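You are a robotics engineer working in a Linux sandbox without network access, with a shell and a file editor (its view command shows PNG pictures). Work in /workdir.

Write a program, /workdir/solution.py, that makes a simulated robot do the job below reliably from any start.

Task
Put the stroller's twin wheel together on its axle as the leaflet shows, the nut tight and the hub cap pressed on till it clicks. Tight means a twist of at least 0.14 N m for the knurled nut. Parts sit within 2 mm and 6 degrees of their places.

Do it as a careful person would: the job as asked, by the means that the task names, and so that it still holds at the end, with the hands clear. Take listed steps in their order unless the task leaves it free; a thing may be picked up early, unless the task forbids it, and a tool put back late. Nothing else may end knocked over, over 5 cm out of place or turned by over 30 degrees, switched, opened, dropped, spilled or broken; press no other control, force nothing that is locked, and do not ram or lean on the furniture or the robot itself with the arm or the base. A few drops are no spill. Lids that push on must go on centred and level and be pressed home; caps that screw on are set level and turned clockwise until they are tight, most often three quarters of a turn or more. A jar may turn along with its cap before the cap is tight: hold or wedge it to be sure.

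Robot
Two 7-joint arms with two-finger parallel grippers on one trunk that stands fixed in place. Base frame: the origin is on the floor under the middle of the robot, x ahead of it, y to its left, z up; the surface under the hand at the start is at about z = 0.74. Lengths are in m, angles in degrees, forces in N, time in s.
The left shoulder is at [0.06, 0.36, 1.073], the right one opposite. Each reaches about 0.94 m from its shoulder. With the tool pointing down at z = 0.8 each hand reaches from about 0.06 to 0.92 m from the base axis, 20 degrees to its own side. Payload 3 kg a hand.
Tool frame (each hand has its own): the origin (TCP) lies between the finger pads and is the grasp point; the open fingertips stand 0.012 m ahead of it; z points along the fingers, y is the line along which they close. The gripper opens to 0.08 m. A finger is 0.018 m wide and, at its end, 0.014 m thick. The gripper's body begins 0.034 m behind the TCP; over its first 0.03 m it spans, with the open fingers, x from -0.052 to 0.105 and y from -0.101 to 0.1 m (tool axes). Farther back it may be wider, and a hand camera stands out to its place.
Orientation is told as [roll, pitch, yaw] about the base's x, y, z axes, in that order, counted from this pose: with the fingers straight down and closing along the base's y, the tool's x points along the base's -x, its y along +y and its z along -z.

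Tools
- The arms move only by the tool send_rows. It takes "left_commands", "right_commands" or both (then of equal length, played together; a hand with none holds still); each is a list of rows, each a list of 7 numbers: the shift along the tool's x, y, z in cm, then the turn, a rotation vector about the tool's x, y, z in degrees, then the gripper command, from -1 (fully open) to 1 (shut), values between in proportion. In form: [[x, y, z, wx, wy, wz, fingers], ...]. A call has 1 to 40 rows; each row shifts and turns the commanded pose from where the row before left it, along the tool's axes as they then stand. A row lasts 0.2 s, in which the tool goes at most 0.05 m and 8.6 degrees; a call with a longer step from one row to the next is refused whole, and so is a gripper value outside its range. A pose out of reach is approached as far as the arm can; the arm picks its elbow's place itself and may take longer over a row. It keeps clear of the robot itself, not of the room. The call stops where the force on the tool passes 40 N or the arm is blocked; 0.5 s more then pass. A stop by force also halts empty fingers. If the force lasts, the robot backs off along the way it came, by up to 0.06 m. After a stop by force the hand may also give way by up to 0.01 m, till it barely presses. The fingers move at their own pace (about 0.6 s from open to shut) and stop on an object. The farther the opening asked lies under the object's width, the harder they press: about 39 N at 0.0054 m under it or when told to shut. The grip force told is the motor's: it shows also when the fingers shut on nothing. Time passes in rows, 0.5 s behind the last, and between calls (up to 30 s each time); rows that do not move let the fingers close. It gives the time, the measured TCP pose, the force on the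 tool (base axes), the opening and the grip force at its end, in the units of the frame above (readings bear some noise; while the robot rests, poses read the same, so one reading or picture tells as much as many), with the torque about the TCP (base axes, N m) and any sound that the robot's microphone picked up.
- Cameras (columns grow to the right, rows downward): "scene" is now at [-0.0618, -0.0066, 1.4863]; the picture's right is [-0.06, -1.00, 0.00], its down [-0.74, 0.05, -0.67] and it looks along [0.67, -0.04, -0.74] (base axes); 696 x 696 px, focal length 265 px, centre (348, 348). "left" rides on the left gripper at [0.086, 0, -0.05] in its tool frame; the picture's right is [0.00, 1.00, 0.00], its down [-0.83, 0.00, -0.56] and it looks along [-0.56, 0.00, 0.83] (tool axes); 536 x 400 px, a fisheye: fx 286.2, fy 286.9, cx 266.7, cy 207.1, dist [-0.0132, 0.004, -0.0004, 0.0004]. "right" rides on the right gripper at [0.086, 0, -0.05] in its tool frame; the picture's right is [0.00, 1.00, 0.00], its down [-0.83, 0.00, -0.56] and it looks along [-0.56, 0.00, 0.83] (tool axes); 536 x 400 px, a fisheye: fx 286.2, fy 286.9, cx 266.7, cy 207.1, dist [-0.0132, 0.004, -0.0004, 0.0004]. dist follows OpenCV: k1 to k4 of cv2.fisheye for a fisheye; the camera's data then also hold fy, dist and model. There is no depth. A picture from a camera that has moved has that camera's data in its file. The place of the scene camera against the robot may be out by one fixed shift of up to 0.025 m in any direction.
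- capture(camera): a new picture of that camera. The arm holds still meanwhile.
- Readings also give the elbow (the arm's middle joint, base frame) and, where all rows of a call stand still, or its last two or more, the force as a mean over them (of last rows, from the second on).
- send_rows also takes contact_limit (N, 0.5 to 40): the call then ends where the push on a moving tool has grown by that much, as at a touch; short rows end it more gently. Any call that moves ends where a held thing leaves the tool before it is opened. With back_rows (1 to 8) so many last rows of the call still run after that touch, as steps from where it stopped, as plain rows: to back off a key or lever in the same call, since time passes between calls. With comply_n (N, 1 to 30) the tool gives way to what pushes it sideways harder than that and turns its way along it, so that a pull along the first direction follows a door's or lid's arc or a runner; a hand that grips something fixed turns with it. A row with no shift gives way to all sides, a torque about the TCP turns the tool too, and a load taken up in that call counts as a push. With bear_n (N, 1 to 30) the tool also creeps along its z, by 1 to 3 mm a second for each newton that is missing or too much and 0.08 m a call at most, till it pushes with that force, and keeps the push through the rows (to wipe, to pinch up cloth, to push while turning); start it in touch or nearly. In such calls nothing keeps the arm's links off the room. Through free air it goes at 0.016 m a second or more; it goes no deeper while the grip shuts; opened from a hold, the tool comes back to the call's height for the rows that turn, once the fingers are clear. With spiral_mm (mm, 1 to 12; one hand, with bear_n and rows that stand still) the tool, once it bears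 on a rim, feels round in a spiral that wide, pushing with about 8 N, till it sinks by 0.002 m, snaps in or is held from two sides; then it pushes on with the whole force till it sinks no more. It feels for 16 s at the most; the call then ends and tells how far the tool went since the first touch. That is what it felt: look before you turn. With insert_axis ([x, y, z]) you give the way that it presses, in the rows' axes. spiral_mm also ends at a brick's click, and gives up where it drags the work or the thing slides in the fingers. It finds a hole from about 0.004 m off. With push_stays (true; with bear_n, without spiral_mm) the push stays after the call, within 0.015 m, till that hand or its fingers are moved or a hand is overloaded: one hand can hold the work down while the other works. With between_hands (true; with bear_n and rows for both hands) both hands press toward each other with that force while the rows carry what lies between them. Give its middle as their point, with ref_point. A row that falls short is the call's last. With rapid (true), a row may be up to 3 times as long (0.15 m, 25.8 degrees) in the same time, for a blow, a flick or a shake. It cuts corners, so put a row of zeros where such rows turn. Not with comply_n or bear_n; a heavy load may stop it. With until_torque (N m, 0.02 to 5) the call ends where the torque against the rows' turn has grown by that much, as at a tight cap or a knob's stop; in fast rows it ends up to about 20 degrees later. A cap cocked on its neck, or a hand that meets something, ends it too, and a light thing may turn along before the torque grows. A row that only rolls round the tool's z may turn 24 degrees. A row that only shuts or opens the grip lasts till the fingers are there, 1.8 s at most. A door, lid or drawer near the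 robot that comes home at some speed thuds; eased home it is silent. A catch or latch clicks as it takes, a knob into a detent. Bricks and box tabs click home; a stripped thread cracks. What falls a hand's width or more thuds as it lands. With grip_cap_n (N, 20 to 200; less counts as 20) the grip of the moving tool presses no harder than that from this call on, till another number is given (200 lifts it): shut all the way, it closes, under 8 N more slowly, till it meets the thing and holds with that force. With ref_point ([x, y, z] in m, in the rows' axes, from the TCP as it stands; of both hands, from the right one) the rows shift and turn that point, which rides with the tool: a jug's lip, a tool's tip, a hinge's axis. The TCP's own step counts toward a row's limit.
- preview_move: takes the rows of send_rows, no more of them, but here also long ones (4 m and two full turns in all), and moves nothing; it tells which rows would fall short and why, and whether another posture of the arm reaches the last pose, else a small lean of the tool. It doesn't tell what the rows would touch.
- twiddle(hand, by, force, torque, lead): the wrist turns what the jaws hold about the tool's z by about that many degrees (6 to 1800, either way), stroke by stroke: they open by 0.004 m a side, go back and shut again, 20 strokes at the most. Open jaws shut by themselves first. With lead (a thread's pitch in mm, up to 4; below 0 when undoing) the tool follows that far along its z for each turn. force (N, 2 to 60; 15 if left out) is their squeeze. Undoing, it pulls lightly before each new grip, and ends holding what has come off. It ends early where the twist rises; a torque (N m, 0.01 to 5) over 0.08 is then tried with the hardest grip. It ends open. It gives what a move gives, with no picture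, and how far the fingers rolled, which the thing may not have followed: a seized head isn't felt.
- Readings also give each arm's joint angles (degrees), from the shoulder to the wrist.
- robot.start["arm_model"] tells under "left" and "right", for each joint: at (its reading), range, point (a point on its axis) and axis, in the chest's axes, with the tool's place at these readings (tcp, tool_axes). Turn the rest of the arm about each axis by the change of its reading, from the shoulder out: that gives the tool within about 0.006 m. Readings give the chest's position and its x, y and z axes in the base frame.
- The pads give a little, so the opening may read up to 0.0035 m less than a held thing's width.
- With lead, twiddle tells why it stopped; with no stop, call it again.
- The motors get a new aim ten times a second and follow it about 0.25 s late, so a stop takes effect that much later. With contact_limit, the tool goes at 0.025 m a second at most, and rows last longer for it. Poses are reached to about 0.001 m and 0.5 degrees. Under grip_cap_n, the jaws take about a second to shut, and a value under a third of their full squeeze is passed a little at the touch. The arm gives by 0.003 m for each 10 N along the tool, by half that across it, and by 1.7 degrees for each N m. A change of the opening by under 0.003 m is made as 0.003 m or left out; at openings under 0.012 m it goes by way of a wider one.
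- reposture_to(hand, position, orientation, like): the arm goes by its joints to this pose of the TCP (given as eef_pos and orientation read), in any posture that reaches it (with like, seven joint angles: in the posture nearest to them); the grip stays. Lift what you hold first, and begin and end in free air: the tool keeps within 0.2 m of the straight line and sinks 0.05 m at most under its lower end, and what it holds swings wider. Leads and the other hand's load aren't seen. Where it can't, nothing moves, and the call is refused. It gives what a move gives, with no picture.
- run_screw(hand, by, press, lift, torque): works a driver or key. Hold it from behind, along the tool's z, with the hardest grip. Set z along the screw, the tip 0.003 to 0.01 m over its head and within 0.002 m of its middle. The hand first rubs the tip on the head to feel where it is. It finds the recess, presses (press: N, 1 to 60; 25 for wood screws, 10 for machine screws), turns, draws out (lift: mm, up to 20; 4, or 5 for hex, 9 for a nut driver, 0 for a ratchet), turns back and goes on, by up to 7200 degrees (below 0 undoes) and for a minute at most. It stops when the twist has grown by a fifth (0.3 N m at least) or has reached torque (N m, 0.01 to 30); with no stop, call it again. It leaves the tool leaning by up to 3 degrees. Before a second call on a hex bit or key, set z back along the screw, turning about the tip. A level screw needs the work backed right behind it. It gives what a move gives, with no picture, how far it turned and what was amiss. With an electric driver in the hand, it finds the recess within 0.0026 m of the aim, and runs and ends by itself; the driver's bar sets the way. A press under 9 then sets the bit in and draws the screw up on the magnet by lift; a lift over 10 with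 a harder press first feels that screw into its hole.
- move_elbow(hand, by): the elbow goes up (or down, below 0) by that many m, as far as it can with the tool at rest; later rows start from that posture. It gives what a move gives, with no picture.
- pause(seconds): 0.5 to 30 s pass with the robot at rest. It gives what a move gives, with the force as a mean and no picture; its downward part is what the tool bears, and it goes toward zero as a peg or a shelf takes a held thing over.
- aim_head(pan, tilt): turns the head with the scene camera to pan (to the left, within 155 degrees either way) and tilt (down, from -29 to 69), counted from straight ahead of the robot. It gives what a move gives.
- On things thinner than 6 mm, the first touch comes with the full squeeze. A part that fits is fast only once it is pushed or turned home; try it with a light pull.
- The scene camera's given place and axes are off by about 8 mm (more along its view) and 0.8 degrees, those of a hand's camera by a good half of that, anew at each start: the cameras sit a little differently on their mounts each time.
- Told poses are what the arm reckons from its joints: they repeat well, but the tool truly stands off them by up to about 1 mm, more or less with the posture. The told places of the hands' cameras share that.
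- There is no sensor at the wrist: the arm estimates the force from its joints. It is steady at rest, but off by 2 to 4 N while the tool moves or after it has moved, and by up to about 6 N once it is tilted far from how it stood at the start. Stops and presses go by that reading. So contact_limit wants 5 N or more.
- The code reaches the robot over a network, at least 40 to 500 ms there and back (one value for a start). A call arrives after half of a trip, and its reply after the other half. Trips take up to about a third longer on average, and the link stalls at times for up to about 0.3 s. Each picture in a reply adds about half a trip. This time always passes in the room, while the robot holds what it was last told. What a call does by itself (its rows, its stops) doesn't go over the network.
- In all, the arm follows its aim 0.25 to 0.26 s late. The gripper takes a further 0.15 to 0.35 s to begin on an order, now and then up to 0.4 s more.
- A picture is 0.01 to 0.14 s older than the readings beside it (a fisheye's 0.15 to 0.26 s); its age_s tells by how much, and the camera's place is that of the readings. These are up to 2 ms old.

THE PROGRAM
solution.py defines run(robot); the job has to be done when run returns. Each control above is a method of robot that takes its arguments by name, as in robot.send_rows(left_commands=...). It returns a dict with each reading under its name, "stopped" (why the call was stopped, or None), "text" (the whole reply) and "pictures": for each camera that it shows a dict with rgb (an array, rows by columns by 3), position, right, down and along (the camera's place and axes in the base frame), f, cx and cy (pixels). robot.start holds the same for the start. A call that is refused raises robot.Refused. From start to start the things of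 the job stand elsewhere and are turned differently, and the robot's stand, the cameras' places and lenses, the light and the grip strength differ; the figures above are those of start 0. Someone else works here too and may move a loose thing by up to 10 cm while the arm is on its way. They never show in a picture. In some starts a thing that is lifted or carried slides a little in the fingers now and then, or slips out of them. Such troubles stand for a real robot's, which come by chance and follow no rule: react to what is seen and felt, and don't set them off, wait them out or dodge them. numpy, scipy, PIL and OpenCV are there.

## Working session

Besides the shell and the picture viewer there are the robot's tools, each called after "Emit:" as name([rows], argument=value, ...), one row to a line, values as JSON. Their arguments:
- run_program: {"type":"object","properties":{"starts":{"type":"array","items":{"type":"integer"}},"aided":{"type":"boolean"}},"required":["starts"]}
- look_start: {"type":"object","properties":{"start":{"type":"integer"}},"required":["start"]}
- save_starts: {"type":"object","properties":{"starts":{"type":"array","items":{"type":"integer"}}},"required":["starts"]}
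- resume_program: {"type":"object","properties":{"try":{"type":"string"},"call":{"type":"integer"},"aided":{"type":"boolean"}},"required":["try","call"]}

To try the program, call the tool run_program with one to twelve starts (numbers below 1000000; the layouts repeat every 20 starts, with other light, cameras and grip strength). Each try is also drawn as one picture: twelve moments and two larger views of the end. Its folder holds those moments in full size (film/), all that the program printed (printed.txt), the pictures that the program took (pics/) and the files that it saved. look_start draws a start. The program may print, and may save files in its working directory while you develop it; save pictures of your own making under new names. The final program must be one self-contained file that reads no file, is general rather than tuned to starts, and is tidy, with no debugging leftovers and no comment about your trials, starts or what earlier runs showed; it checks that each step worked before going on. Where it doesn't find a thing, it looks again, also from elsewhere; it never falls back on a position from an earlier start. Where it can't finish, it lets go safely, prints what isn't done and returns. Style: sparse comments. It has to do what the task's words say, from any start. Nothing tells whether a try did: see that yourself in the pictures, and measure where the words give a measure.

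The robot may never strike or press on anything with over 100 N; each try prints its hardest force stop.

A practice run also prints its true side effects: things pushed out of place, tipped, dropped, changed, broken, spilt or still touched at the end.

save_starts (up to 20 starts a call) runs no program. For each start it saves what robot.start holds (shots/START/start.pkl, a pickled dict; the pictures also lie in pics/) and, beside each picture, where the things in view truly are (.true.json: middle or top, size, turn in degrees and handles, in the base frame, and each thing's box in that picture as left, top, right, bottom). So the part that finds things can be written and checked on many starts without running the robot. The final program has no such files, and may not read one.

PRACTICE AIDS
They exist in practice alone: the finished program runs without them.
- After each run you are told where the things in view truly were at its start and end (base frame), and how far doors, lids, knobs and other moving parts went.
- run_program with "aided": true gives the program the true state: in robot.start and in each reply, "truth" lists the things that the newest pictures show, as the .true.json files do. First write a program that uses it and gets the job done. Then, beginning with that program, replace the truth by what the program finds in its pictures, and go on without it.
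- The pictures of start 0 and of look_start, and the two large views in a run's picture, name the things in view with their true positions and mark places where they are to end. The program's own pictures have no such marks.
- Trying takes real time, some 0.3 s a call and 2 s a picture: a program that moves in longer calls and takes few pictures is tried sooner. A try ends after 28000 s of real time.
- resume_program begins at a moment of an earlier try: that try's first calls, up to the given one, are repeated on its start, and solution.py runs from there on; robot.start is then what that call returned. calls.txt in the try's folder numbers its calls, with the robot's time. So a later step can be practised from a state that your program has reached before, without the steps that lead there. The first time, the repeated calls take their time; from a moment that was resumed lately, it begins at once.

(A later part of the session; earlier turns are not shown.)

```bash
cd /workdir && cat src/20_find.py; cat dev/build.py
```

```text
# ---------------------------------------------------------------- finding things by colour

def ramp(value, zero, one):
    return np.clip((value - zero) / (one - zero), 0, 1)


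def tones(rgb):
    """Warmth, rosiness and lightness of colours."""
    r, g, b = np.moveaxis(np.log(rgb.clip(0) + 8), -1, 0)
    return np.stack([(r - b) / 2, r + b - 2 * g, (r + g + b) / 3], -1)


def colour_cast(views):
    """A camera's tones of a neutral grey, taken from the blue board."""
    seen = np.concatenate([tones(v.rgb[:280:4, ::4]).reshape(-1, 3) for v in views])
    blue = seen[(seen[:, 0] < -0.07) & (seen[:, 2] > 4.0)]
    return np.median(blue, 0) + [0.20, 0.01, 0] if len(blue) > 200 else np.array([0.02, 0.02, 4.65])


def colours(rgb, cast):
    warm, rosy, light = np.moveaxis(tones(rgb) - cast.astype(np.float32), -1, 0)
    neutral = ramp(np.abs(warm), 0.15, 0.08) * ramp(np.abs(rosy), 0.2, 0.1)
    red, brass = ramp(rosy, 0.35, 0.6), ramp(rosy, -0.35, -0.6)
    wood = ramp(warm, 0.12, 0.2) * ramp(warm, 0.62, 0.52) * ramp(rosy, -0.03, -0.09) * (1 - brass)
    board = ramp(warm, -0.09, -0.14) * ramp(light, -1.3, -1.0)
    return {"red": red, "brass": brass, "wood": wood, "board": board, "other": 1 - wood - board,
            "seal": ramp(warm, 0.05, 0.15) * (1 - wood) * (1 - red) * (1 - brass),
            "amber": ramp(warm, 0.4, 0.6) * (1 - red),
            "grey": neutral * ramp(light, -0.75, -0.5),
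            "pale": neutral * ramp(light, -0.4, -0.1),
            "dark": ramp(light, -0.35, -0.65)}


class Grid:
    """A raster over the table: rows run along x and columns along y."""

    def __init__(self, low, high, cell):
        self.low, self.cell = np.array(low, float), cell
        self.shape = tuple(((np.array(high) - self.low) / cell).astype(int) + 1)

    def points(self, z):
        xy = np.moveaxis(np.indices(self.shape), 0, -1) * self.cell + self.low
        return np.dstack([xy, np.full(self.shape, z)])

    def index(self, points):
        cells = np.rint((points[..., :2] - self.low) / self.cell).astype(int)
        return cells[..., 0].clip(0, self.shape[0] - 1), cells[..., 1].clip(0, self.shape[1] - 1)

    def top_view(self, view, z):
        """The colour classes as they would lie at height z, and where they are seen."""
        points = self.points(z)
        seen = view.sees(points[::3, ::3], margin=4 * MM).repeat(3, 0).repeat(3, 1)
        return colours(view.sample(view.project(points)), view.cast), seen[:self.shape[0], :self.shape[1]]

    def band(self, inner, outer):
        n = int(outer * MM / self.cell) + 1
        r = np.hypot(*np.mgrid[-n:n + 1, -n:n + 1]) * self.cell / MM
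        soft = self.cell / MM / 2
        kernel = ramp(r, outer + soft, outer - soft) * (ramp(r, inner - soft, inner + soft) if inner else 1)
        return (kernel / kernel.sum()).astype(np.float32)


WORK_LOW, WORK_HIGH = np.array([0.25, -0.7]), np.array([1.05, 0.7])


@dataclass(eq=False)
class Thing:
    kind: Kind
    pose: Pose
    score: float = 0.0
    view: View = None
    lost: bool = False

    @property
    def middle(self):
        return self.pose.place(-self.kind.height / 2 * UP)

    @property
    def top(self):
        return self.pose.place(self.kind.handle * UP)

    @property
    def foot(self):
        """The height of its lowest point."""
        kind, slant = self.kind, np.sin(np.radians(self.pose.tilt))
        return self.middle[2] - min(kind.radius, TYRE) * slant - kind.height / 2 * abs(self.pose.axis[2])

    @property
    def lying(self):
        return self.pose.tilt > 60

    def lose(self, near):
        self.pose, self.lost = Pose(np.r_[near[:2], BOARD + self.kind.height]), True

    def discs(self):
        """Upright cylinders that hold its shape, each as the middle of its top and a radius."""
        kind, pose = self.kind, self.pose
        top = 2 * self.middle[2] - self.foot
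        slant = np.sin(np.radians(pose.tilt))
        shape = [(np.r_[self.middle[:2], top], np.hypot(kind.radius, kind.height / 2 * slant))]
        if kind.handle:
            shape += [(pose.place(z * kind.handle * UP), 5 * MM) for z in (0.4, 0.7, 1)]
        if kind is BRACKET:
            shape += [(pose.place(np.array([x, 0, -4]) * MM), 12 * MM) for x in range(-84, 76, 6)]
            shape += [(pose.place(np.array([PEDAL, 0, 0])), 19 * MM)]
        return [] if self.lost else shape


def sightings(kind, view, around=None, span=0.14):
    """The places in a view whose colours suit a kind of part, the best first."""
    centre, span = (view.camera.p, 0.42) if around is None else (around, span + kind.radius)
    low, high = np.maximum(centre[:2] - span, WORK_LOW), np.minimum(centre[:2] + span, WORK_HIGH)
    grid = Grid(low, np.maximum(high, low + 0.05), 1.3 * MM if kind.radius < 15 * MM else 2 * MM)
    z = kind.rests_on + kind.height + kind.bands_at
    classes, seen = grid.top_view(view, z)
    seen = seen.astype(np.float32)
    score, cover = 0, 1
    for colour, inner, outer, weight in kind.bands:
        kernel = grid.band(inner, outer)
        shown = cv2.filter2D(seen, -1, kernel, borderType=cv2.BORDER_CONSTANT)
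        amount = cv2.filter2D(classes[colour] * seen, -1, kernel, borderType=cv2.BORDER_CONSTANT)
        score, cover = score + weight * amount / np.maximum(shown, 0.3), np.minimum(cover, shown)
    score = cv2.GaussianBlur(score * ramp(cover, 0.45, 0.85), (0, 0), 1.0)
    size = 2 * int(max(kind.radius, 15 * MM) / grid.cell) + 1
    peaks = (score > 0.25) & (score >= cv2.dilate(score, np.ones((size, size), np.uint8)))
    places = grid.points(z)
    found = [Thing(kind, Pose(places[i, j]), float(score[i, j]), view) for i, j in np.argwhere(peaks)]
    if kind is BRACKET:
        found = [bracket_from_pedal(t, grid, classes["pale"] * seen) for t in found]
    return sorted(found, key=lambda t: -t.score)


def bracket_from_pedal(pedal, grid, pale):
    """Follows the pale bar that leaves the red pedal. The bracket's x axis points at the pedal."""
    yaws = np.radians(np.arange(0, 360, 2))
    along = np.stack([np.cos(yaws), np.sin(yaws)], -1)[:, None, None]
    across = along[..., ::-1] * [-1, 1]
    lengths = np.r_[22:66:4, 98:160:4][:, None, None] * MM

    def amount(offsets):
        at = pedal.pose.p[:2] - lengths * along + np.array(offsets)[:, None] * MM * across
        return pale[grid.index(at)].mean((1, 2))

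    bar = amount([-8, -4, 0, 4, 8]) - 0.6 * amount([-30, -24, 24, 30]) - 0.1 * amount([-16, 16])
    best = bar.argmax()
    R = turn(yaws[best] * UP)
    top = pedal.pose.p - PEDAL * R[:, 0]
    top[2] = BOARD + BRACKET.height
    return Thing(BRACKET, Pose(top, R), min(pedal.score + 0.3, 1.0) * bar[best], pedal.view)


# ---------------------------------------------------------------- measuring a part's pose

def resting(kind, axis, level, sighting):
    """The pose of a part with that axis which rests at that level, where it was sighted."""
    thing = Thing(kind, Pose(np.zeros(3), turn(swing(UP, axis)) @ sighting.pose.R))
    middle_z = level + thing.middle[2] - thing.foot
    shown = (kind.height / 2 + kind.bands_at) * axis
    if kind is BRACKET:
        return thing.pose.shifted(np.r_[sighting.pose.p[:2], middle_z] - thing.middle * UP)
    return thing.pose.shifted(sighting.view.along_sight(sighting.pose.p, middle_z + shown[2]) - shown - thing.middle)


def locate(sighting, views):
    """Fits a sighted part, which may lie level, lean on an edge or lie on its side."""
    kind, edges = sighting.kind, sighting.kind.edges
    levels = (TABLE, BOARD, STAND) if kind.rests_on == STAND else (TABLE, BOARD)
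    compass = [yaw_turn(a)[:, 0] for a in range(0, 360, 15)]
    lean = np.arcsin(min(0.5, (BOARD - TABLE) / (1.33 * kind.radius)))
    guesses = [resting(kind, turn(k * lean * d) @ UP, TABLE, sighting) for k in (0.75, 1.3) for d in compass[::3]]
    if kind is SPACER:
        guesses = [resting(kind, d, z, sighting) for d in compass[:12] for z in levels]
    shifts = lattice((21, 21, 0) if kind is BRACKET else (12, 12, 0), 1.2)
    reaches = (5, 3, 2, 1.5, 1.2)

    def settled(pose):
        thing = Thing(kind, pose, view=sighting.view)
        level = min(levels, key=lambda z: abs(z - thing.foot))
        axis = UP if pose.tilt < 45 else unit(pose.axis * [1, 1, 0])
        if angle(axis, pose.axis) < min(6.0, 0.45 * np.degrees(lean)) and abs(level - thing.foot) < 4.5 * MM:
            thing.pose = Pose(pose.p, turn(swing(pose.axis, axis)) @ pose.R)
            thing.pose = thing.pose.shifted((level - thing.foot) * UP)
            spread = leeway(5, 5, 0.01, 0.01, 0.01, 1) if axis is UP else leeway(5, 5, 0.3, 1, 1, 10)
            thing.pose, share = fit(edges, views, thing.pose, spread)
            thing.score = share + 0.04
        else:
            thing.pose, share = fit(edges, views, pose, leeway(5, 5, 5, 10, 10, 1), reaches=reaches[3:])
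            thing.score = share - 0.1 * ramp(TABLE - thing.foot, 2 * MM, 6 * MM)
        return thing

    starts = best_guesses(edges, sighting.view, [resting(kind, UP, z, sighting) for z in levels], shifts, 3)
    starts += best_guesses(edges, sighting.view, guesses, shifts, 3)
    spread = leeway(5, 5, 3, 6, 6, 10 if kind is SPACER else 1)
    return max((settled(fit(edges, views, s, spread, reaches=reaches)[0]) for s in starts), key=lambda t: t.score)


def colour_share(kind, pose, views):
    """How much of a part on the axle shows the colour that it should have."""
    colour, radius, z, _ = kind.mark
    shares = []
    for view in views:
        near = pose.local(view.camera.p) * [1, 1, 0]
        points = pose.place(Circle(radius, z, half=NEAR).points(10 * near)[0])
        shares.append(colours(view.sample(view.project(points)[None]), view.cast)[colour].mean())
    return np.mean(shares)


def height_on_axle(kind, seat, tip, views):
    """How far above its seat a part sits on the axle, or None if it is not there."""
    edges = kind.held_edges if kind in (NUT, BRACKET) else kind.edges
    rises = np.arange(0, tip[2] + kind.height - seat.p[2], 1 * MM)[:, None] * UP
    cocked = [Pose(seat.p, turn(np.radians(14) * yaw_turn(a)[:, 0])) for a in range(0, 360, 60)]
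    found = []
    for start in [seat] + best_guesses(edges, views[0], [seat] + cocked, rises, 3):
        pose, share = fit(edges, views, start, leeway(0.7, 0.7, 3, 4, 4, 1))
        colour = colour_share(kind, pose, views)
        note("     dz %.1f dxy %.1f tilt %.1f share %.2f colour %.2f" % ((pose.p[2] - seat.p[2]) / MM, apart(pose.p, seat.p) / MM, pose.tilt, share, colour))
        if share > kind.mark[3] and colour > 0.5 and apart(pose.p, seat.p) < 5 * MM:
            found.append((share + 0.1 * (start is seat), pose.p[2] - seat.p[2]))
    return max(found)[1] if found else None


def pedal_turn(bracket, view):
    """The bracket's pose turned about its boss till its x axis points at the pedal."""
    turns = [bracket.R @ yaw_turn(a) for a in range(-24, 25)]
    patch = lattice((6, 12, 0), 3) + [PEDAL, 0, -3 * MM]
    points = np.array([patch @ R.T + bracket.p for R in turns])
    red = (colours(view.sample(view.project(points)), view.cast)["red"] * view.sees(points)).mean(1)
    best = np.flatnonzero(red >= 0.9 * red.max())
    return Pose(bracket.p, turns[best[len(best) // 2]]) if red.max() > 0.6 else bracket


def fit_in_hand(kind, hold, views):
    """Where a part lies between the jaws: it is centred there, but may have slid down or swung."""
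    views, edges = [v.in_hand() for v in views], kind.held_edges or kind.edges
    pivot = hold.place(-min(kind.height, kind.depth) / 2 * UP)
    swung = [Pose(pivot + R @ (hold.p - pivot), R @ hold.R)
             for R in (turn([0, np.radians(a), 0]) for a in np.arange(-28, 29, 4))]
    shifts = lattice((1.2, 0, 7.2), 0.6)
    best, share = fit(edges, views, hold, leeway(0.4, 0.4, 0.7, 0.7, 1.5, 0.7))
    merit = share + 0.05
    for start in best_guesses(edges, views[-1], swung, shifts, 5):
        expected = min(swung, key=lambda pose: angle(pose.axis, start.axis))
        pose, found = fit(edges, views, start, leeway(0.6, 0.4, 5, 0.7, 6, 0.7), expected)
        doubt = 0.003 * angle(pose.axis, hold.axis) + 8 * abs(pose.p[2] - hold.p[2])
        if found - doubt > merit:
            best, share, merit = pose, found, found - doubt
    return best, share


def rod_share(wheel, views):
    """How plainly an axle stands up from a wheel."""
    shares = []
    for view in views:
        pose, share = fit([RIM], [view], wheel.pose, leeway(9, 9, 9, 5, 5, 1), reaches=(14, 9, 5, 3, 2))
        if share > 0.5:
            pose, _ = fit([RIM, ROD], [view], pose, leeway(9, 9, 9, 5, 5, 1), reaches=(2, 1.5))
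            shares += list(Trace([ROD], pose, view).measure(1.2).weights(pose, 1.5))
    return sum(shares) / max(len(shares), 16)


def calibrate(views, guess, fix, level):
    """Finds how a camera sits on its hand from views of one wheel. Returns the fix and the share of rim found."""
    def wheel(x):
        thing = Thing(AXLE, Pose(guess.p, turn(np.r_[x[9:], 0])))
        return thing.pose.shifted(x[6:9] + (level - thing.foot) * UP)

    x = np.r_[fix, np.zeros(3), swing(UP, guess.axis)[:2]]
    spread = np.r_[leeway(8, 8, 10, 1, 1, 1), 0.05, 0.05, 1e-5, 0.2, 0.2]
    for reach in (18, 14, 10, 6, 4, 2, 1.5, 1.5):
        for view in views:
            view.remount(x[:6])
        traces = [Trace([RIM], wheel(x), v).measure(reach) for v in views]
        roots = [np.sqrt(t.weights(wheel(x), 1.5 * reach)) for t in traces]

        def residuals(y):
            for view in views:
                view.remount(y[:6])
            pose = wheel(y)
            return np.concatenate([w * t.misses(pose) for w, t in zip(roots, traces)] + [y / spread])

        x = gauss_newton(residuals, x, 2)
    residuals(x)
    return x[:6], wheel(x), np.concatenate([t.weights(wheel(x), 1.0) for t in traces]).mean()
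import glob,sys,re
src='\n\n'.join(open(f).read() for f in sorted(glob.glob('/workdir/src/[0-9]*.py')))
if len(sys.argv)>1 and sys.argv[1]=='final':
    src=re.sub(r'def note\(\*words\):\n    pass\n\n\n','',src)
    src=re.sub(r'(?m)^ *note\(.*\n','',src)
else:
    src+=open('/workdir/dev/debug_tail.py').read()
compile(src,'solution.py','exec')
open('/workdir/solution.py','w').write(src)
print(len(src.splitlines()),'lines')
```

```bash
cd /workdir && cat src/10_vision.py
```

```text
"""Puts the stroller's twin wheel together on its axle, in the order of the leaflet."""
from contextlib import suppress
from copy import copy
from dataclasses import dataclass, field, replace
from functools import cached_property
from itertools import product

import cv2
import numpy as np
from scipy.spatial.transform import Rotation

MM = 0.001
TABLE = 0.74
BOARD = 0.75
STAND = 0.758
UP = np.array([0.0, 0.0, 1.0])
TOOL_DOWN = np.diag([-1.0, 1.0, -1.0])
FINGERTIP = 12 * MM
SIDE = {"left": 1, "right": -1}


class Setback(Exception):
    """A step did not work out; it may be tried again."""


def unit(v):
    return v / (np.linalg.norm(v, axis=-1, keepdims=True) + 1e-12)


def turn(rotvec):
    return Rotation.from_rotvec(rotvec).as_matrix()


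def yaw_turn(degrees):
    return turn(np.radians(degrees) * UP)


def swing(a, b):
    """Rotation vector of the shortest turn from direction a to direction b."""
    normal = np.cross(a, b)
    return unit(normal) * np.arctan2(np.linalg.norm(normal), a @ b)


def angle(a, b):
    return np.degrees(np.linalg.norm(swing(a, b)))


def apart(a, b):
    return np.linalg.norm((np.asarray(a)[..., :2] - np.asarray(b)[..., :2]), axis=-1)


@dataclass
class Pose:
    p: np.ndarray
    R: np.ndarray = field(default_factory=lambda: np.eye(3))

    def __matmul__(self, other):
        return Pose(self.place(other.p), self.R @ other.R)

    def inverse(self):
        return Pose(-self.p @ self.R, self.R.T)

    def place(self, points):
        return points @ self.R.T + self.p

    def local(self, points):
        return (points - self.p) @ self.R

    def moved(self, step):
        return Pose(self.p + step[:3], turn(step[3:]) @ self.R)

    def shifted(self, shift):
        return Pose(self.p + shift, self.R)

    def step_from(self, other):
        return np.r_[self.p - other.p, Rotation.from_matrix(self.R @ other.R.T).as_rotvec()]

    @property
    def axis(self):
        return self.R[:, 2]

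    @property
    def tilt(self):
        return angle(self.axis, UP)


# ---------------------------------------------------------------- pictures

class View:
    """A fisheye picture of a hand camera, with the pose of the tool that took it."""

    def __init__(self, picture, tool, opening, mount_fix, cast=None):
        self.picture, self.tool, self.opening, self.cast = picture, tool, opening, cast
        self.rgb = np.asarray(picture["rgb"], np.float32)
        axes = np.array([picture["right"], picture["down"], picture["along"]]).T
        self.told = Pose(np.array(picture["position"], float), Rotation.from_matrix(axes).as_matrix())
        self.remount(mount_fix)

    def remount(self, fix):
        self.camera = self.told @ Pose(fix[:3], turn(fix[3:]))

    def in_hand(self):
        """The same view with the tool's frame for its world."""
        view = copy(self)
        view.camera, view.tool = self.tool.inverse() @ self.camera, Pose(np.zeros(3))
        return view

    def project(self, points):
        pic = self.picture
        q = self.camera.local(points)
        r = np.hypot(q[..., 0], q[..., 1]) + 1e-12
        t = np.arctan2(r, q[..., 2])
        scale = t * np.polyval([*pic["dist"][::-1], 1.0], t * t) / r
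        return np.stack([pic["f"] * scale * q[..., 0] + pic["cx"],
                         pic["fy"] * scale * q[..., 1] + pic["cy"]], -1)

    def sample(self, uv, image=None, method=cv2.INTER_CUBIC):
        uv = uv.astype(np.float32)
        return cv2.remap(self.rgb if image is None else image, uv[..., 0], uv[..., 1],
                         method, borderMode=cv2.BORDER_REPLICATE)

    @cached_property
    def slopes(self):
        """Colour gradients along columns and rows, as contrasts."""
        smooth = cv2.GaussianBlur(self.rgb, (0, 0), 0.9)
        level = cv2.GaussianBlur(smooth.mean(-1), (0, 0), 2.5)[..., None] + 25
        return [cv2.Sobel(smooth, cv2.CV_32F, *d) / 4 / level for d in ((1, 0), (0, 1))]

    def along_sight(self, point, z):
        """The point at height z that looks the same as the given one."""
        ray = point - self.camera.p
        return self.camera.p + ray * (z - self.camera.p[2]) / ray[2]

    def sees(self, points, margin=1 * MM):
        """Which points lie in the picture and are not hidden by the gripper."""
        uv = self.project(points)
        rows, cols = self.rgb.shape[:2]
        seen = (np.abs(uv - [cols / 2, rows / 2]) < [cols / 2 - 3, rows / 2 - 3]).all(-1)
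        seen &= np.hypot(uv[..., 0] - self.picture["cx"], uv[..., 1] - self.picture["cy"]) < 295
        eye = self.tool.local(self.camera.p)
        ray = self.tool.local(points) - eye
        seen &= ray[..., 2] > -0.40 * ray[..., 0]
        inward = 1 / np.where(np.abs(ray) < 1e-9, 1e-9, ray)
        half = self.opening / 2
        for side in (1, -1):
            for out0, out1, z0, z1 in ((0, 15, -10, 12), (9, 30, -34, -4)):
                low = np.array([-9 * MM - margin, side * (half + out0 * MM - margin), z0 * MM - margin])
                high = np.array([9 * MM + margin, side * (half + out1 * MM + margin), z1 * MM + margin])
                a, b = (low - eye) * inward, (high - eye) * inward
                enter, leave = np.minimum(a, b).max(-1), np.maximum(a, b).min(-1)
                seen &= (enter > leave) | (enter > 1) | (leave < 0)
        return seen


# ---------------------------------------------------------------- part models

ANY = (0.0, 0.0, 0.0)
BRIGHTER = (0.58, 0.58, 0.58)
DARKER = (-0.58, -0.58, -0.58)
WARMER = (0.7, 0.0, -0.7)
COOLER = (-0.7, 0.0, 0.7)
BLUER = (-0.2, 0.0, 1.0)
LESS_RED = (-0.82, 0.41, 0.41)
NEAR, FAR = 1, -1


@dataclass
class Circle:
    """A circular edge (mm from the middle of the top face); tint is the colour change outward."""
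    radius: float
    z: float = 0.0
    tint: tuple = ANY
    count: int = 48
    half: int = 0

    def points(self, eye):
        phi = (np.arange(self.count) + 0.5) * 2 * np.pi / self.count
        out = np.stack([np.cos(phi), np.sin(phi), 0 * phi], -1)
        at = (self.radius * out + self.z * UP) * MM
        sight = unit(eye - at)
        shown = self.half * (sight * out).sum(-1) > 0.1 if self.half else sight[:, 2] > 0.12
        return at[shown], np.cross(UP, out)[shown], out[shown]


@dataclass
class Wall:
    """The two outlines of a cylinder between two heights."""
    radius: float
    top: float
    bottom: float
    tint: tuple = ANY
    count: int = 8

    def points(self, eye):
        radius, away = self.radius * MM, np.hypot(eye[0], eye[1])
        if away < 1.2 * radius or away < 0.25 * np.linalg.norm(eye):
            return (np.zeros((0, 3)),) * 3
        phi = np.arctan2(eye[1], eye[0]) + np.repeat([1, -1], self.count) * np.arccos(radius / away)
        out = np.stack([np.cos(phi), np.sin(phi), 0 * phi], -1)
        z = np.tile(np.linspace(self.top, self.bottom, self.count), 2)
        return radius * out + z[:, None] * MM * UP, np.tile(UP, (len(z), 1)), out


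@dataclass(eq=False)
class Kind:
    """A kind of part, with its frame in the middle of its top face.

    The jaws take it across width and down to depth, under a handle that may stand up from that face.
    Seen from above, it has bands of colour (with their radii in mm and a weight) at the height bands_at.
    On the axle it is told by its mark: a circle of one colour, and the least share of its edges.
    """
    name: str
    radius: float
    height: float
    width: float
    depth: float
    bands: list
    edges: list
    held_edges: list = None
    mark: tuple = None
    rests_on: float = BOARD
    handle: float = 0.0
    bands_at: float = 0.0

    @property
    def sweep(self):
        return PEDAL + 14 * MM if self is BRACKET else self.radius


RIM = Circle(56, -1.5, BRIGHTER, count=96)
ROD = Wall(4, 85, 20, count=16)
TYRE = 57 * MM
PEDAL = 81 * MM

WHEEL = Kind("loose wheel", 70 * MM, 26 * MM, 34.5 * MM, 5.5 * MM,
             bands=[("dark", 51.5, 55, 0.5), ("pale", 58, 66, 0.5), ("pale", 30, 54, -0.5)],
             edges=[RIM], mark=("dark", 53.5, -1.5, 0.6))
AXLE = replace(WHEEL, name="axle wheel", width=8 * MM, depth=22 * MM, handle=88 * MM)
TWIN = replace(AXLE, name="twin wheel", depth=8 * MM, edges=[replace(RIM, z=73.5)], bands_at=75 * MM)
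FASTENED = replace(TWIN, width=27 * MM, depth=10 * MM, handle=92 * MM)
RING = Kind("brake ring", 26 * MM, 8 * MM, 51 * MM, 6.5 * MM,
            bands=[("red", 6, 22, 1), ("red", 31, 36, -1)],
            edges=[Circle(21.1, 0, LESS_RED, count=60), Circle(4.3, -0.2, BRIGHTER, count=24)],
            mark=("red", 15, 0, 0.3))
WASHER = Kind("washer", 10.5 * MM, 3 * MM, 20 * MM, 6 * MM,
              bands=[("pale", 5.5, 9, 1), ("pale", 12, 15, -1), ("pale", 0, 2.5, -0.5), ("dark", 0, 2.5, -0.3)],
              edges=[Circle(10.5, 0.2, DARKER), Circle(4.5, 0.2, BRIGHTER, count=24)],
              held_edges=[Circle(10.2, 0.3, half=FAR), Circle(10.3, -2.7, half=NEAR),
                          Circle(4.5, 0, half=NEAR, count=24), Circle(4.5, -2.4, half=FAR, count=24)],
              mark=("pale", 7.7, 0, 0.45), rests_on=STAND)
BEARING = Kind("bearing", 11 * MM, 7 * MM, 21 * MM, 8 * MM,
               bands=[("seal", 6.5, 9, 1.3), ("seal", 12, 16, -1), ("seal", 0, 4, -0.5)],
               edges=[Circle(9.3, 0.5, COOLER), Circle(6, 0.5, WARMER, count=32)],
               held_edges=[Circle(10.3, 0.1, half=FAR), Circle(10.65, -6.4, half=NEAR),
                           Circle(9.2, 0.35, COOLER), Circle(6.1, 0.3, WARMER, count=32)],
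               mark=("seal", 7.7, 0.4, 0.35), rests_on=STAND)
SPACER = Kind("spacer sleeve", 7 * MM, 22 * MM, 13 * MM, 18 * MM,
              bands=[("brass", 0, 6.5, 1), ("brass", 18, 24, -1), ("other", 18, 24, -0.4)], bands_at=-10 * MM,
              edges=[Circle(6.4, 0, BLUER, half=FAR, count=32), Circle(6.4, -21.5, BLUER, half=NEAR, count=32),
                     Wall(6.6, -3, -19, BLUER, count=10), Circle(4.1, -0.2, BRIGHTER, count=24)],
              mark=("amber", 6.5, -7, 0.12))
BRACKET = Kind("leg bracket", 19 * MM, 32 * MM, 37.5 * MM, 9 * MM,
               bands=[("red", 0, 9, 1), ("red", 22, 28, -1)], bands_at=-13 * MM,
               edges=[Circle(18.9, 0.4), Circle(11.15, 0, BRIGHTER), Circle(8, -5.5, count=24)],
               held_edges=[Circle(18.2, 0.7, half=FAR), Circle(18.8, -0.15, half=NEAR), Circle(11, -0.35, BRIGHTER),
                           Circle(7.1, -5.5, half=FAR, count=24), Wall(18.8, -14, -28)],
               mark=("grey", 15, 0, 0.3))
NUT = Kind("knurled nut", 14 * MM, 12 * MM, 27 * MM, 9 * MM,
           bands=[("grey", 6.5, 11.5, 0.7), ("dark", 0, 2.5, 0.2), ("grey", 19, 23, -0.5), ("other", 21, 27, -0.5)],
           edges=[Circle(13.55, 0), Circle(4.4, -0.3, BRIGHTER, count=24)],
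           held_edges=[Circle(13.45, 0.3, half=FAR), Circle(13.75, -11.1, half=NEAR),
                       Circle(4.05, -0.5, BRIGHTER, count=24)],
           mark=("grey", 12.3, 0, 0.45))
CAP = Kind("hub cap", 22 * MM, 29 * MM, 43 * MM, 14 * MM,
           bands=[("grey", 0, 18, 1), ("other", 35, 42, -1.2), ("dark", 0, 18, -2)], bands_at=-13 * MM,
           edges=[Circle(21.4, -1.6, half=FAR), Circle(22.2, -29, half=NEAR), Wall(22.1, -5, -26, count=10)],
           mark=("grey", 19, -1, 0.55))

# The leaflet's order, with the height of each part's top over the hub of the axle wheel.
STEPS = [(RING, 8 * MM), (WASHER, 11 * MM), (BEARING, 18 * MM), (SPACER, 40 * MM), (BRACKET, 45 * MM),
         (BEARING, 47 * MM), (WASHER, 50 * MM), (WHEEL, 75 * MM), (WASHER, 78 * MM), (NUT, 92 * MM), (CAP, 98 * MM)]


# ---------------------------------------------------------------- fitting models to edges

class Trace:
    """The edges of a model that a view should show, and where it shows them."""

    def __init__(self, edges, pose, view):
        eye = pose.local(view.camera.p)
        parts = [e.points(eye) for e in edges]
        at, along, out = (np.concatenate([p[i] for p in parts]) for i in range(3))
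        edge = np.concatenate([np.full(len(p[0]), i) for i, p in enumerate(parts)])
        seen = view.sees(pose.place(at))
        self.view, self.at, self.edge = view, at[seen], edge[seen]
        self.tint = np.array([e.tint for e in edges])[self.edge]
        self.uv, ahead, outside = (view.project(pose.place(self.at + 1e-4 * d))
                                   for d in (0, along[seen], out[seen]))
        normal = unit(ahead - self.uv)[:, ::-1] * [1, -1]
        self.normal = normal * np.where((normal * (outside - self.uv)).sum(-1) < 0, -1, 1)[:, None]

    def strength(self, change):
        tint = self.tint[:, None, :]
        return np.where(tint.any(-1), (change * tint).sum(-1), np.linalg.norm(change, axis=-1))

    def sweep(self, pose, shifts):
        """How well the picture's gradients suit the model at each shift from the pose."""
        if len(self.at) < 12:
            return np.zeros(len(shifts))
        uv = self.view.project(pose.place(self.at)[:, None] + shifts)
        gx, gy = (self.view.sample(uv, g, cv2.INTER_LINEAR) for g in self.view.slopes)
        nx, ny = self.normal.T[:, :, None, None].astype(np.float32)
        excess = self.strength(gx * nx + gy * ny) - np.linalg.norm(gx * ny - gy * nx, axis=-1)
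        return np.sqrt((excess / 0.4).clip(0, 1)).sum(0) / max(len(self.at), 40)

    def measure(self, reach):
        """Finds the edge along each normal; found holds the weights of the points."""
        self.target, self.found = self.uv, np.zeros(len(self.uv))
        if not len(self.uv):
            return self
        steps = np.arange(-np.ceil(reach) - 1.5, np.ceil(reach) + 1.6, 0.5)
        line = self.uv[:, None] + steps[:, None] * self.normal[:, None]
        across = self.normal[:, None, ::-1] * [1, -1]
        colour = sum(self.view.sample(line + k * across) for k in (-1, 0, 1)) / 3
        size = self.strength(colour[:, 4:] - colour[:, :-4])
        contrast = size / (colour.mean((1, 2))[:, None] + 25)
        steps = steps[3:-3]
        before, here, after = size[:, :-2], size[:, 1:-1], size[:, 2:]
        merit = np.sqrt(contrast[:, 1:-1].clip(0, 1.5)) * np.exp(-0.5 * (steps / reach) ** 2)
        merit *= (here >= before) & (here > after)
        pick = np.arange(len(merit)), merit.argmax(1)
        shift = 0.25 * (before[pick] - after[pick]) / np.minimum(before[pick] - 2 * here[pick] + after[pick], -1e-6)
        self.target = self.uv + (steps[pick[1]] + shift.clip(-0.3, 0.3))[:, None] * self.normal
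        self.found = (merit[pick] > 0) * ((contrast[:, 1:-1][pick] - 0.05) / 0.15).clip(0, 1)
        return self

    def misses(self, pose):
        return ((self.view.project(pose.place(self.at)) - self.target) * self.normal).sum(-1)

    def weights(self, pose, limit):
        return self.found * (1 - (self.misses(pose) / limit) ** 2).clip(0) ** 2


def gauss_newton(residuals, x, steps=1):
    for _ in range(steps):
        r = residuals(x)
        jacobian = np.stack([(residuals(x + d) - r) / 1e-6 for d in 1e-6 * np.eye(len(x))], -1)
        x = x - np.linalg.lstsq(jacobian, r, rcond=None)[0]
    return x


def leeway(x, y, z, roll, pitch, yaw):
    """Spread of a pose, from mm and degrees."""
    return np.r_[np.array([x, y, z]) * MM, np.radians([roll, pitch, yaw])]


def fit(edges, views, pose, spread, expected=None, reaches=(3, 2, 1.5, 1.2)):
    """Draws a pose onto the edges in the views. Returns it and the share of edges found."""
    expected = expected or pose
    for reach in reaches:
        traces = [Trace(edges, pose, v).measure(reach) for v in views]
        for limit in (2.0 * reach, 1.0 * reach):
            roots = [np.sqrt(t.weights(pose, limit)) for t in traces]

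            def residuals(step):
                tried = pose.moved(step)
                return np.concatenate([w * t.misses(tried) for w, t in zip(roots, traces)]
                                      + [tried.step_from(expected) / spread])

            pose = pose.moved(gauss_newton(residuals, np.zeros(6)))
    agree = np.concatenate([t.weights(pose, 1.5) for t in traces])
    return pose, agree.sum() / max(len(agree), 24)


def lattice(spans, step):
    """Shifts on a regular grid, given in mm."""
    axes = [np.arange(-(s // step), s // step + 1) * step * MM for s in spans]
    return np.stack(np.meshgrid(*axes), -1).reshape(-1, 3)


def best_guesses(edges, view, guesses, shifts, keep):
    """Slides each guess to where it suits the view best, and keeps the best of them."""
    ranked = []
    for guess in guesses:
        scores = Trace(edges, guess, view).sweep(guess, shifts)
        ranked.append((scores.max(), guess.shifted(shifts[scores.argmax()])))
    return [pose for _, pose in sorted(ranked, key=lambda r: -r[0])[:keep]]
```

```bash
cd /workdir && cat dev/debug_tail.py; cat dev/lg.sh; cat dev/call.py; cat dev/crop.py; cat dev/ed.py
```

```text
# ======== practice logging (not part of the final program)
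import pickle as _pickle, traceback as _tb, time as _time
_S = dict(log=[], truth={}, t=0.0, n=0, lines=[])
_NAMES = {'twin wheel': 'axle wheel', 'axle wheel': 'axle wheel', 'loose wheel': 'loose wheel', 'brake ring': 'brake ring', 'washer': 'nylon washer', 'bearing': 'ball bearing',
          'spacer sleeve': 'spacer sleeve', 'leg bracket': 'leg bracket', 'knurled nut': 'knurled nut', 'hub cap': 'hub cap'}
def Held(arm, kind, hold):
    return Thing(kind, arm.pose @ hold)
def _show(x):
    if not isinstance(x, Thing):
        return str(x)
    c = x.middle if not x.kind.handle else x.pose.place(31 * MM * UP)
    s = '[%s %.3f,%.3f,%.4f t%.0f q%.2f' % (x.kind.name.split()[-1][:5], *c, x.pose.tilt, x.score)
    ts = [t for t in _S.get('now', []) if t['name'] == _NAMES[x.kind.name]]
    if ts:
        t = min(ts, key=lambda t: np.linalg.norm(t['centre'] - c))
        s += ' err %.1f,%.1f,%.1f T%d' % (*((c - t['centre']) / MM), t['tilt'])
        if x.kind is NUT: s += ' axleyaw %s' % [t['yaw'] for t in _S['now'] if t['name'] == 'axle wheel']
    return s + ']'
def note(*w):
    np.set_printoptions(suppress=True, linewidth=200, precision=2)
    _S['lines'].append('%4.0f #%d p%d ' % (_S['t'], _S['n'], _S.get('pics', 0) - 1) + ' '.join(map(_show, w)))
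class _Tap:
    def __init__(s, robot):
        s._r = robot; s.start = robot.start; s.Refused = robot.Refused
        _S['log'].append(('start', {}, robot.start))
    def __getattr__(s, name):
        f = getattr(s._r, name)
        def call(**k):
            r = f(**k); _S['n'] += 1
            _S['t'] = r.get('time_s', _S['t'])
            if name == 'capture':
                _S['pics'] = _S.get('pics', 0) + 1
                if 'truth' in r: _S['now'] = [t for t in r['truth'] if 'size' in t]
            _S['log'].append((name, k, r))
            odd = [key for key in r if 'leant' in key or 'slip' in key]
            st = r.get('stopped')
            if odd or (st and 'as much as was asked' not in st and 'until_torque' not in k and 'spiral_mm' not in k): note('!!', (st or '')[:170], odd)
            if r.get('heard'): note('HEARD', r['heard'])
            return r
        return call
_run = run
def run(robot):
    t0 = _time.process_time()
    try:
        _run(_Tap(robot))
    except Exception:
        note('CRASH', _tb.format_exc()[-900:]); print(_tb.format_exc()[-600:])
    finally:
        open('log.txt', 'w').write('\n'.join(_S['lines']) + '\n')
        _pickle.dump(_S['log'], open('tap.pkl', 'wb'))
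        print('cpu %.0f s; flags:' % (_time.process_time() - t0), ' | '.join(l[:110] for l in _S['lines'] if any(k in l for k in ('SETBACK', '!!', 'COAX', 'NOT ENT')))[:700], 'spirals', sum('SPIRAL' in l for l in _S['lines']))
#!/bin/bash
# usage: lg.sh run from_call to_call [width]
awk -v a=$2 -v b=$3 '{n=substr($2,2)+0; if(n>=a && n<=b) print}' /workdir/runs/$1/log.txt | sed -e 's/the commanded pose is now.*//' -e 's/^ *[0-9]* //' -e 's/ q0.00//' | tr -s ' ' | cut -c1-${4:-170}
import pickle,sys,numpy as np
np.set_printoptions(suppress=True,precision=2,linewidth=200)
log=pickle.load(open(f'/workdir/runs/{sys.argv[1]}/tap.pkl','rb'))
for n in range(int(sys.argv[2]),int(sys.argv[3])+1):
    name,k,r=log[n]
    hand='left' if 'left_commands' in k or k.get('camera')=='left' or k.get('hand')=='left' else 'right'
    rows=k.get(hand+'_commands')
    opts={a:b for a,b in k.items() if 'commands' not in a}
    if name=='capture': print(n,'capture',hand); continue
    print(n,name,hand,len(rows) if rows else '',np.array(rows)[:,:6].sum(0) if rows else '',round(rows[-1][6],2) if rows else '',opts,'->','t%.0f'%r['time_s'],r[hand+'_eef_pos'],r[hand+'_orientation'],'F',r[hand+'_wrist_force'],'M',r[hand+'_moment'],'w',r[hand+'_grip_width'],(r['stopped'] or '')[:int(sys.argv[4]) if len(sys.argv)>4 else 60],r.get('heard') or '')
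import sys,glob,cv2,numpy as np
from data import sheet,label
ims=[]
for a in sys.argv[3:]:
    run,p,*box=a.split(':')
    f=sorted(glob.glob(f'/workdir/runs/{run}/pics/*.png')); f=[x for x in f if not x.split('/')[-1].startswith('000_')]
    import pickle
    log=pickle.load(open(f'/workdir/runs/{run}/tap.pkl','rb')) if not ims or run!=last else log; last=run
    pics=[list(r['pictures'].values())[0]['rgb'] for n,k,r in log if n=='capture']
    im=np.ascontiguousarray(pics[int(p)][:,:,::-1])
    if box:
        x,y,h=map(int,box); im=im[max(y-h,0):y+h,max(x-h,0):x+h]
    s=int(sys.argv[2]); im=cv2.resize(im,(s*im.shape[1]//im.shape[0],s),interpolation=cv2.INTER_CUBIC)
    ims.append(label(im,a[4:]))
W=max(i.shape[1] for i in ims); ims=[cv2.copyMakeBorder(i,0,0,0,W-i.shape[1],0) for i in ims]
sheet(ims,int(sys.argv[1]),'/tmp/a.png')
def sub(f,a,b):
    f='/workdir/'+f; s=open(f).read(); assert s.count(a)==1,(f,a,s.count(a)); open(f,'w').write(s.replace(a,b))
def span(f,a,b,new):
    f='/workdir/'+f; s=open(f).read(); assert s.count(a)==1,(f,a,s.count(a)); i=s.index(a); j=s.index(b,i+1) if b else len(s); open(f,'w').write(s[:i]+new+s[j:])
```

Emit:
run_program(starts=[0,3,7,4,10,9], aided=true)

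```text
start 0: the program ran to its end; ended at 1223 s after 751 calls; force stops 0; side effects: none; picture: runs/016_start0/film.png
truly, at the start (base frame, m): axle wheel middle [0.618, -0.015, 0.807], turned -90.0 degrees; brake ring middle [0.481, 0.009, 0.744], turned 44.0 degrees; nylon washer middle [0.573, 0.21, 0.759], turned -90.0 degrees; ball bearing middle [0.643, 0.245, 0.761], turned -90.0 degrees; spacer sleeve middle [0.775, 0.257, 0.761], turned -20.0 degrees; ball bearing middle [0.643, 0.305, 0.761], turned -90.0 degrees; nylon washer middle [0.573, 0.265, 0.759], turned -90.0 degrees; loose wheel middle [0.693, -0.215, 0.763], turned -70.0 degrees; nylon washer middle [0.573, 0.32, 0.759], turned -90.0 degrees; leg bracket middle [0.763, 0.017, 0.766], turned -104.0 degrees; knurled nut middle [0.558, 0.091, 0.756], turned 163.0 degrees; hub cap middle [0.561, -0.407, 0.765], turned -38.0 degrees; blue work board middle [0.658, -0.015, 0.749], turned -90.0 degrees
truly, at the end (base frame, m): axle wheel middle [0.619, -0.014, 0.807], turned -86.0 degrees; brake ring middle [0.619, -0.014, 0.78], turned -36.0 degrees; loose wheel middle [0.619, -0.014, 0.838], turned -40.0 degrees; leg bracket middle [0.619, -0.013, 0.805], turned -101.0 degrees; knurled nut middle [0.619, -0.014, 0.862], turned -63.0 degrees; hub cap middle [0.619, -0.014, 0.859], turned 14.0 degrees
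truly, parts that move: shoe proofer bottle trigger turns from 0 (shut) to 20 (open) degrees: -0 at the start, -0 to -0 on the way, -0 at the end
The twin wheel is assembled, with the nut tight and the cap clicked on.
cpu 20 s; flags:  spirals 1

start 3: the program ran to its end; ended at 1679 s after 961 calls; force stops 0; side effects: none; picture: runs/016_start3/film.png
truly, at the start (base frame, m): axle wheel middle [0.668, 0.035, 0.807], turned -90.0 degrees; brake ring middle [0.585, 0.17, 0.754], turned -171.0 degrees; nylon washer middle [0.623, 0.26, 0.759], turned -90.0 degrees; ball bearing middle [0.693, 0.295, 0.761], turned -90.0 degrees; spacer sleeve middle [0.874, 0.257, 0.746], turned -91.0 degrees; ball bearing middle [0.693, 0.355, 0.761], turned -90.0 degrees; nylon washer middle [0.623, 0.315, 0.759], turned -90.0 degrees; loose wheel middle [0.767, -0.177, 0.763], turned -122.0 degrees; nylon washer middle [0.623, 0.37, 0.759], turned -90.0 degrees; leg bracket middle [0.821, 0.135, 0.766], turned 108.0 degrees; knurled nut middle [0.552, -0.036, 0.753], turned 58.0 degrees; hub cap middle [0.706, -0.323, 0.765], turned 47.0 degrees; blue work board middle [0.708, 0.035, 0.749], turned -90.0 degrees
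truly, at the end (base frame, m): axle wheel middle [0.668, 0.035, 0.807], turned -90.0 degrees; brake ring middle [0.668, 0.035, 0.78], turned 162.0 degrees; loose wheel middle [0.668, 0.036, 0.838], turned -102.0 degrees; nylon washer middle [0.668, 0.036, 0.853], turned 123.0 degrees; leg bracket middle [0.668, 0.037, 0.805], turned -113.0 degrees; knurled nut middle [0.668, 0.035, 0.862], turned -166.0 degrees; hub cap middle [0.668, 0.036, 0.859], turned 82.0 degrees
truly, parts that move: shoe proofer bottle trigger turns from 0 (shut) to 20 (open) degrees: -0 at the start, -0 to -0 on the way, -0 at the end
The twin wheel is assembled, with the nut tight and the cap clicked on.
cpu 26 s; flags:  135 #89 p22 !! stopped in row 3 (left hand): the held thing left the tool; the commanded pose is now the meas |  135 #89 p22 SETBACK the brake ring slipped out of the fingers |  576 #351 p62 SETBACK the spacer sleeve is not where it was spirals 0

start 7: the program ran to its end; ended at 1787 s after 1109 calls; force stops 0; side effects: none; picture: runs/016_start7/film.png
truly, at the start (base frame, m): axle wheel middle [0.6, -0.04, 0.807], turned -87.0 degrees; brake ring middle [0.689, 0.077, 0.754], turned -84.0 degrees; nylon washer middle [0.623, 0.16, 0.759], turned -90.0 degrees; ball bearing middle [0.693, 0.195, 0.761], turned -90.0 degrees; spacer sleeve middle [0.757, 0.193, 0.761], turned 20.0 degrees; ball bearing middle [0.693, 0.255, 0.761], turned -90.0 degrees; nylon washer middle [0.623, 0.215, 0.759], turned -90.0 degrees; loose wheel middle [0.791, -0.229, 0.763], turned 84.0 degrees; nylon washer middle [0.623, 0.27, 0.759], turned -90.0 degrees; leg bracket middle [0.829, 0.07, 0.766], turned -107.0 degrees; knurled nut middle [0.489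, -0.099, 0.746], turned 118.0 degrees; hub cap middle [0.683, -0.373, 0.765], turned 93.0 degrees; blue work board middle [0.708, -0.065, 0.749], turned -90.0 degrees
truly, at the end (base frame, m): axle wheel middle [0.665, -0.035, 0.807], turned -111.0 degrees; brake ring middle [0.665, -0.035, 0.78], turned -129.0 degrees; loose wheel middle [0.665, -0.034, 0.838], turned 72.0 degrees; nylon washer middle [0.665, -0.034, 0.853], turned 143.0 degrees; leg bracket middle [0.666, -0.033, 0.805], turned -129.0 degrees; knurled nut middle [0.665, -0.035, 0.862], turned -104.0 degrees; hub cap middle [0.665, -0.034, 0.859], turned 146.0 degrees
The twin wheel is assembled, with the nut tight and the cap clicked on.
cpu 36 s; flags:  201 #137 p30 !! stopped in row 6 (left hand): the held thing left the tool; the commanded pose is now the mea |  201 #137 p30 SETBACK the washer slipped out of the fingers |  277 #182 p38 NOT ENTERED |  434 #287 p54 !! stopped in row 4 (left hand): the held thing left the tool; the commanded pose is now the mea |  434 #287 p54 SETBACK the spacer sleeve slipped out of the fingers |  610 #390 p68 !! stopped in row 5 (right hand): the held thing left the tool; the commanded pose is now the me |  610 #390 p68 SETBACK the knurled nut slipped out of the fingers | 1428 #845 p128 SETBACK the knurled nut slipped out of the fingers | 1480 #887 p139 SETBACK the fingers met something at the twin wheel  spirals 3

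start 4: the program ran to its end; ended at 1295 s after 841 calls; force stops 0; side effects: none; picture: runs/016_start4/film.png
truly, at the start (base frame, m): axle wheel middle [0.618, -0.065, 0.807], turned -90.0 degrees; brake ring middle [0.621, 0.081, 0.754], turned -56.0 degrees; nylon washer middle [0.573, 0.16, 0.759], turned -90.0 degrees; ball bearing middle [0.643, 0.195, 0.761], turned -90.0 degrees; spacer sleeve middle [0.756, 0.191, 0.761], turned 159.0 degrees; ball bearing middle [0.643, 0.255, 0.761], turned -90.0 degrees; nylon washer middle [0.573, 0.215, 0.759], turned -90.0 degrees; loose wheel middle [0.693, -0.265, 0.763], turned -70.0 degrees; nylon washer middle [0.573, 0.27, 0.759], turned -90.0 degrees; leg bracket middle [0.779, 0.041, 0.766], turned -103.0 degrees; knurled nut middle [0.515, -0.097, 0.756], turned -42.0 degrees; hub cap middle [0.531, -0.42, 0.765], turned -70.0 degrees; blue work board middle [0.658, -0.065, 0.749], turned -90.0 degrees; twin wheel leaflet middle [0.947, -0.069, 0.873], turned -92.0 degrees
truly, at the end (base frame, m): axle wheel middle [0.614, -0.06, 0.807], turned -102.0 degrees; brake ring middle [0.614, -0.06, 0.78], turned -90.0 degrees; loose wheel middle [0.614, -0.06, 0.838], turned -49.0 degrees; nylon washer middle [0.614, -0.06, 0.853], turned -122.0 degrees; leg bracket middle [0.615, -0.058, 0.805], turned -115.0 degrees; knurled nut middle [0.614, -0.06, 0.862], turned 88.0 degrees; hub cap middle [0.614, -0.06, 0.859], turned -16.0 degrees
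The twin wheel is assembled, with the nut tight and the cap clicked on.
cpu 23 s; flags:  462 #326 p57 !! stopped in row 16 (left hand): the held thing left the tool; the commanded pose is now the me |  462 #326 p57 SETBACK the leg bracket slipped out of the fingers |  646 #440 p76 !! stopped in row 6 (left hand): the held thing left the tool; the commanded pose is now the mea |  646 #440 p76 SETBACK the washer slipped out of the fingers |  904 #632 p111 !! stopped in row 8 (right hand): the held thing left the tool; the commanded pose is now the m |  904 #632 p111 SETBACK the knurled nut slipped out of the fingers spirals 3

start 10: the program ran to its end; ended at 1404 s after 825 calls; force stops 1, the hardest at 40 N; side effects: none; picture: runs/016_start10/film.png
truly, at the start (base frame, m): axle wheel middle [0.533, -0.069, 0.804], turned -85.0 degrees; brake ring middle [0.654, 0.076, 0.754], turned -54.0 degrees; nylon washer middle [0.623, 0.16, 0.759], turned -90.0 degrees; ball bearing middle [0.693, 0.195, 0.761], turned -90.0 degrees; spacer sleeve middle [0.753, 0.18, 0.761], turned -69.0 degrees; ball bearing middle [0.693, 0.255, 0.761], turned -90.0 degrees; nylon washer middle [0.623, 0.215, 0.759], turned -90.0 degrees; loose wheel middle [0.755, -0.157, 0.763], turned -152.0 degrees; nylon washer middle [0.623, 0.27, 0.759], turned -90.0 degrees; leg bracket middle [0.838, 0.1, 0.766], turned -93.0 degrees; knurled nut middle [0.618, -0.21, 0.756], turned -90.0 degrees; hub cap middle [0.651, -0.435, 0.765], turned -170.0 degrees; blue work board middle [0.708, -0.065, 0.749], turned -90.0 degrees
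truly, at the end (base frame, m): axle wheel middle [0.482, -0.029, 0.797], turned -84.0 degrees; brake ring middle [0.482, -0.029, 0.77], turned -76.0 degrees; loose wheel middle [0.483, -0.028, 0.828], turned -122.0 degrees; nylon washer middle [0.483, -0.028, 0.843], turned -120.0 degrees; leg bracket middle [0.483, -0.027, 0.795], turned -110.0 degrees; knurled nut middle [0.482, -0.029, 0.852], turned 63.0 degrees; hub cap middle [0.483, -0.029, 0.849], turned -117.0 degrees
truly, parts that move: shoe proofer bottle trigger turns from 0 (shut) to 20 (open) degrees: -0 at the start, -0 to -0 on the way, -0 at the end
The twin wheel is assembled, with the nut tight and the cap clicked on.
cpu 23 s; flags:   53 #42 p11 SETBACK the left camera's views of the axle wheel do not agree |  826 #522 p98 NOT ENTERED spirals 2

start 9: the program ran to its end; ended at 1129 s after 751 calls; force stops 0; side effects: none; picture: runs/016_start9/film.png
truly, at the start (base frame, m): axle wheel middle [0.618, -0.065, 0.807], turned -90.0 degrees; brake ring middle [0.369, -0.016, 0.744], turned 60.0 degrees; nylon washer middle [0.573, 0.16, 0.759], turned -90.0 degrees; ball bearing middle [0.643, 0.195, 0.761], turned -90.0 degrees; spacer sleeve middle [0.608, 0.204, 0.761], turned 9.0 degrees; ball bearing middle [0.643, 0.255, 0.761], turned -90.0 degrees; nylon washer middle [0.573, 0.215, 0.759], turned -90.0 degrees; loose wheel middle [0.721, -0.282, 0.763], turned 126.0 degrees; nylon washer middle [0.573, 0.27, 0.759], turned -90.0 degrees; leg bracket middle [0.772, -0.046, 0.766], turned 114.0 degrees; knurled nut middle [0.518, -0.035, 0.756], turned -86.0 degrees; hub cap middle [0.551, -0.416, 0.765], turned -164.0 degrees; blue work board middle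 [0.658, -0.065, 0.749], turned -90.0 degrees
truly, at the end (base frame, m): axle wheel middle [0.62, -0.065, 0.807], turned -91.0 degrees; brake ring middle [0.62, -0.065, 0.78], turned 62.0 degrees; loose wheel middle [0.62, -0.065, 0.838], turned 163.0 degrees; leg bracket middle [0.621, -0.065, 0.805], turned -125.0 degrees; knurled nut middle [0.62, -0.065, 0.862], turned 34.0 degrees; hub cap middle [0.62, -0.065, 0.859], turned -107.0 degrees
The twin wheel is assembled, with the nut tight and the cap clicked on.
cpu 21 s; flags:  spirals 0
```

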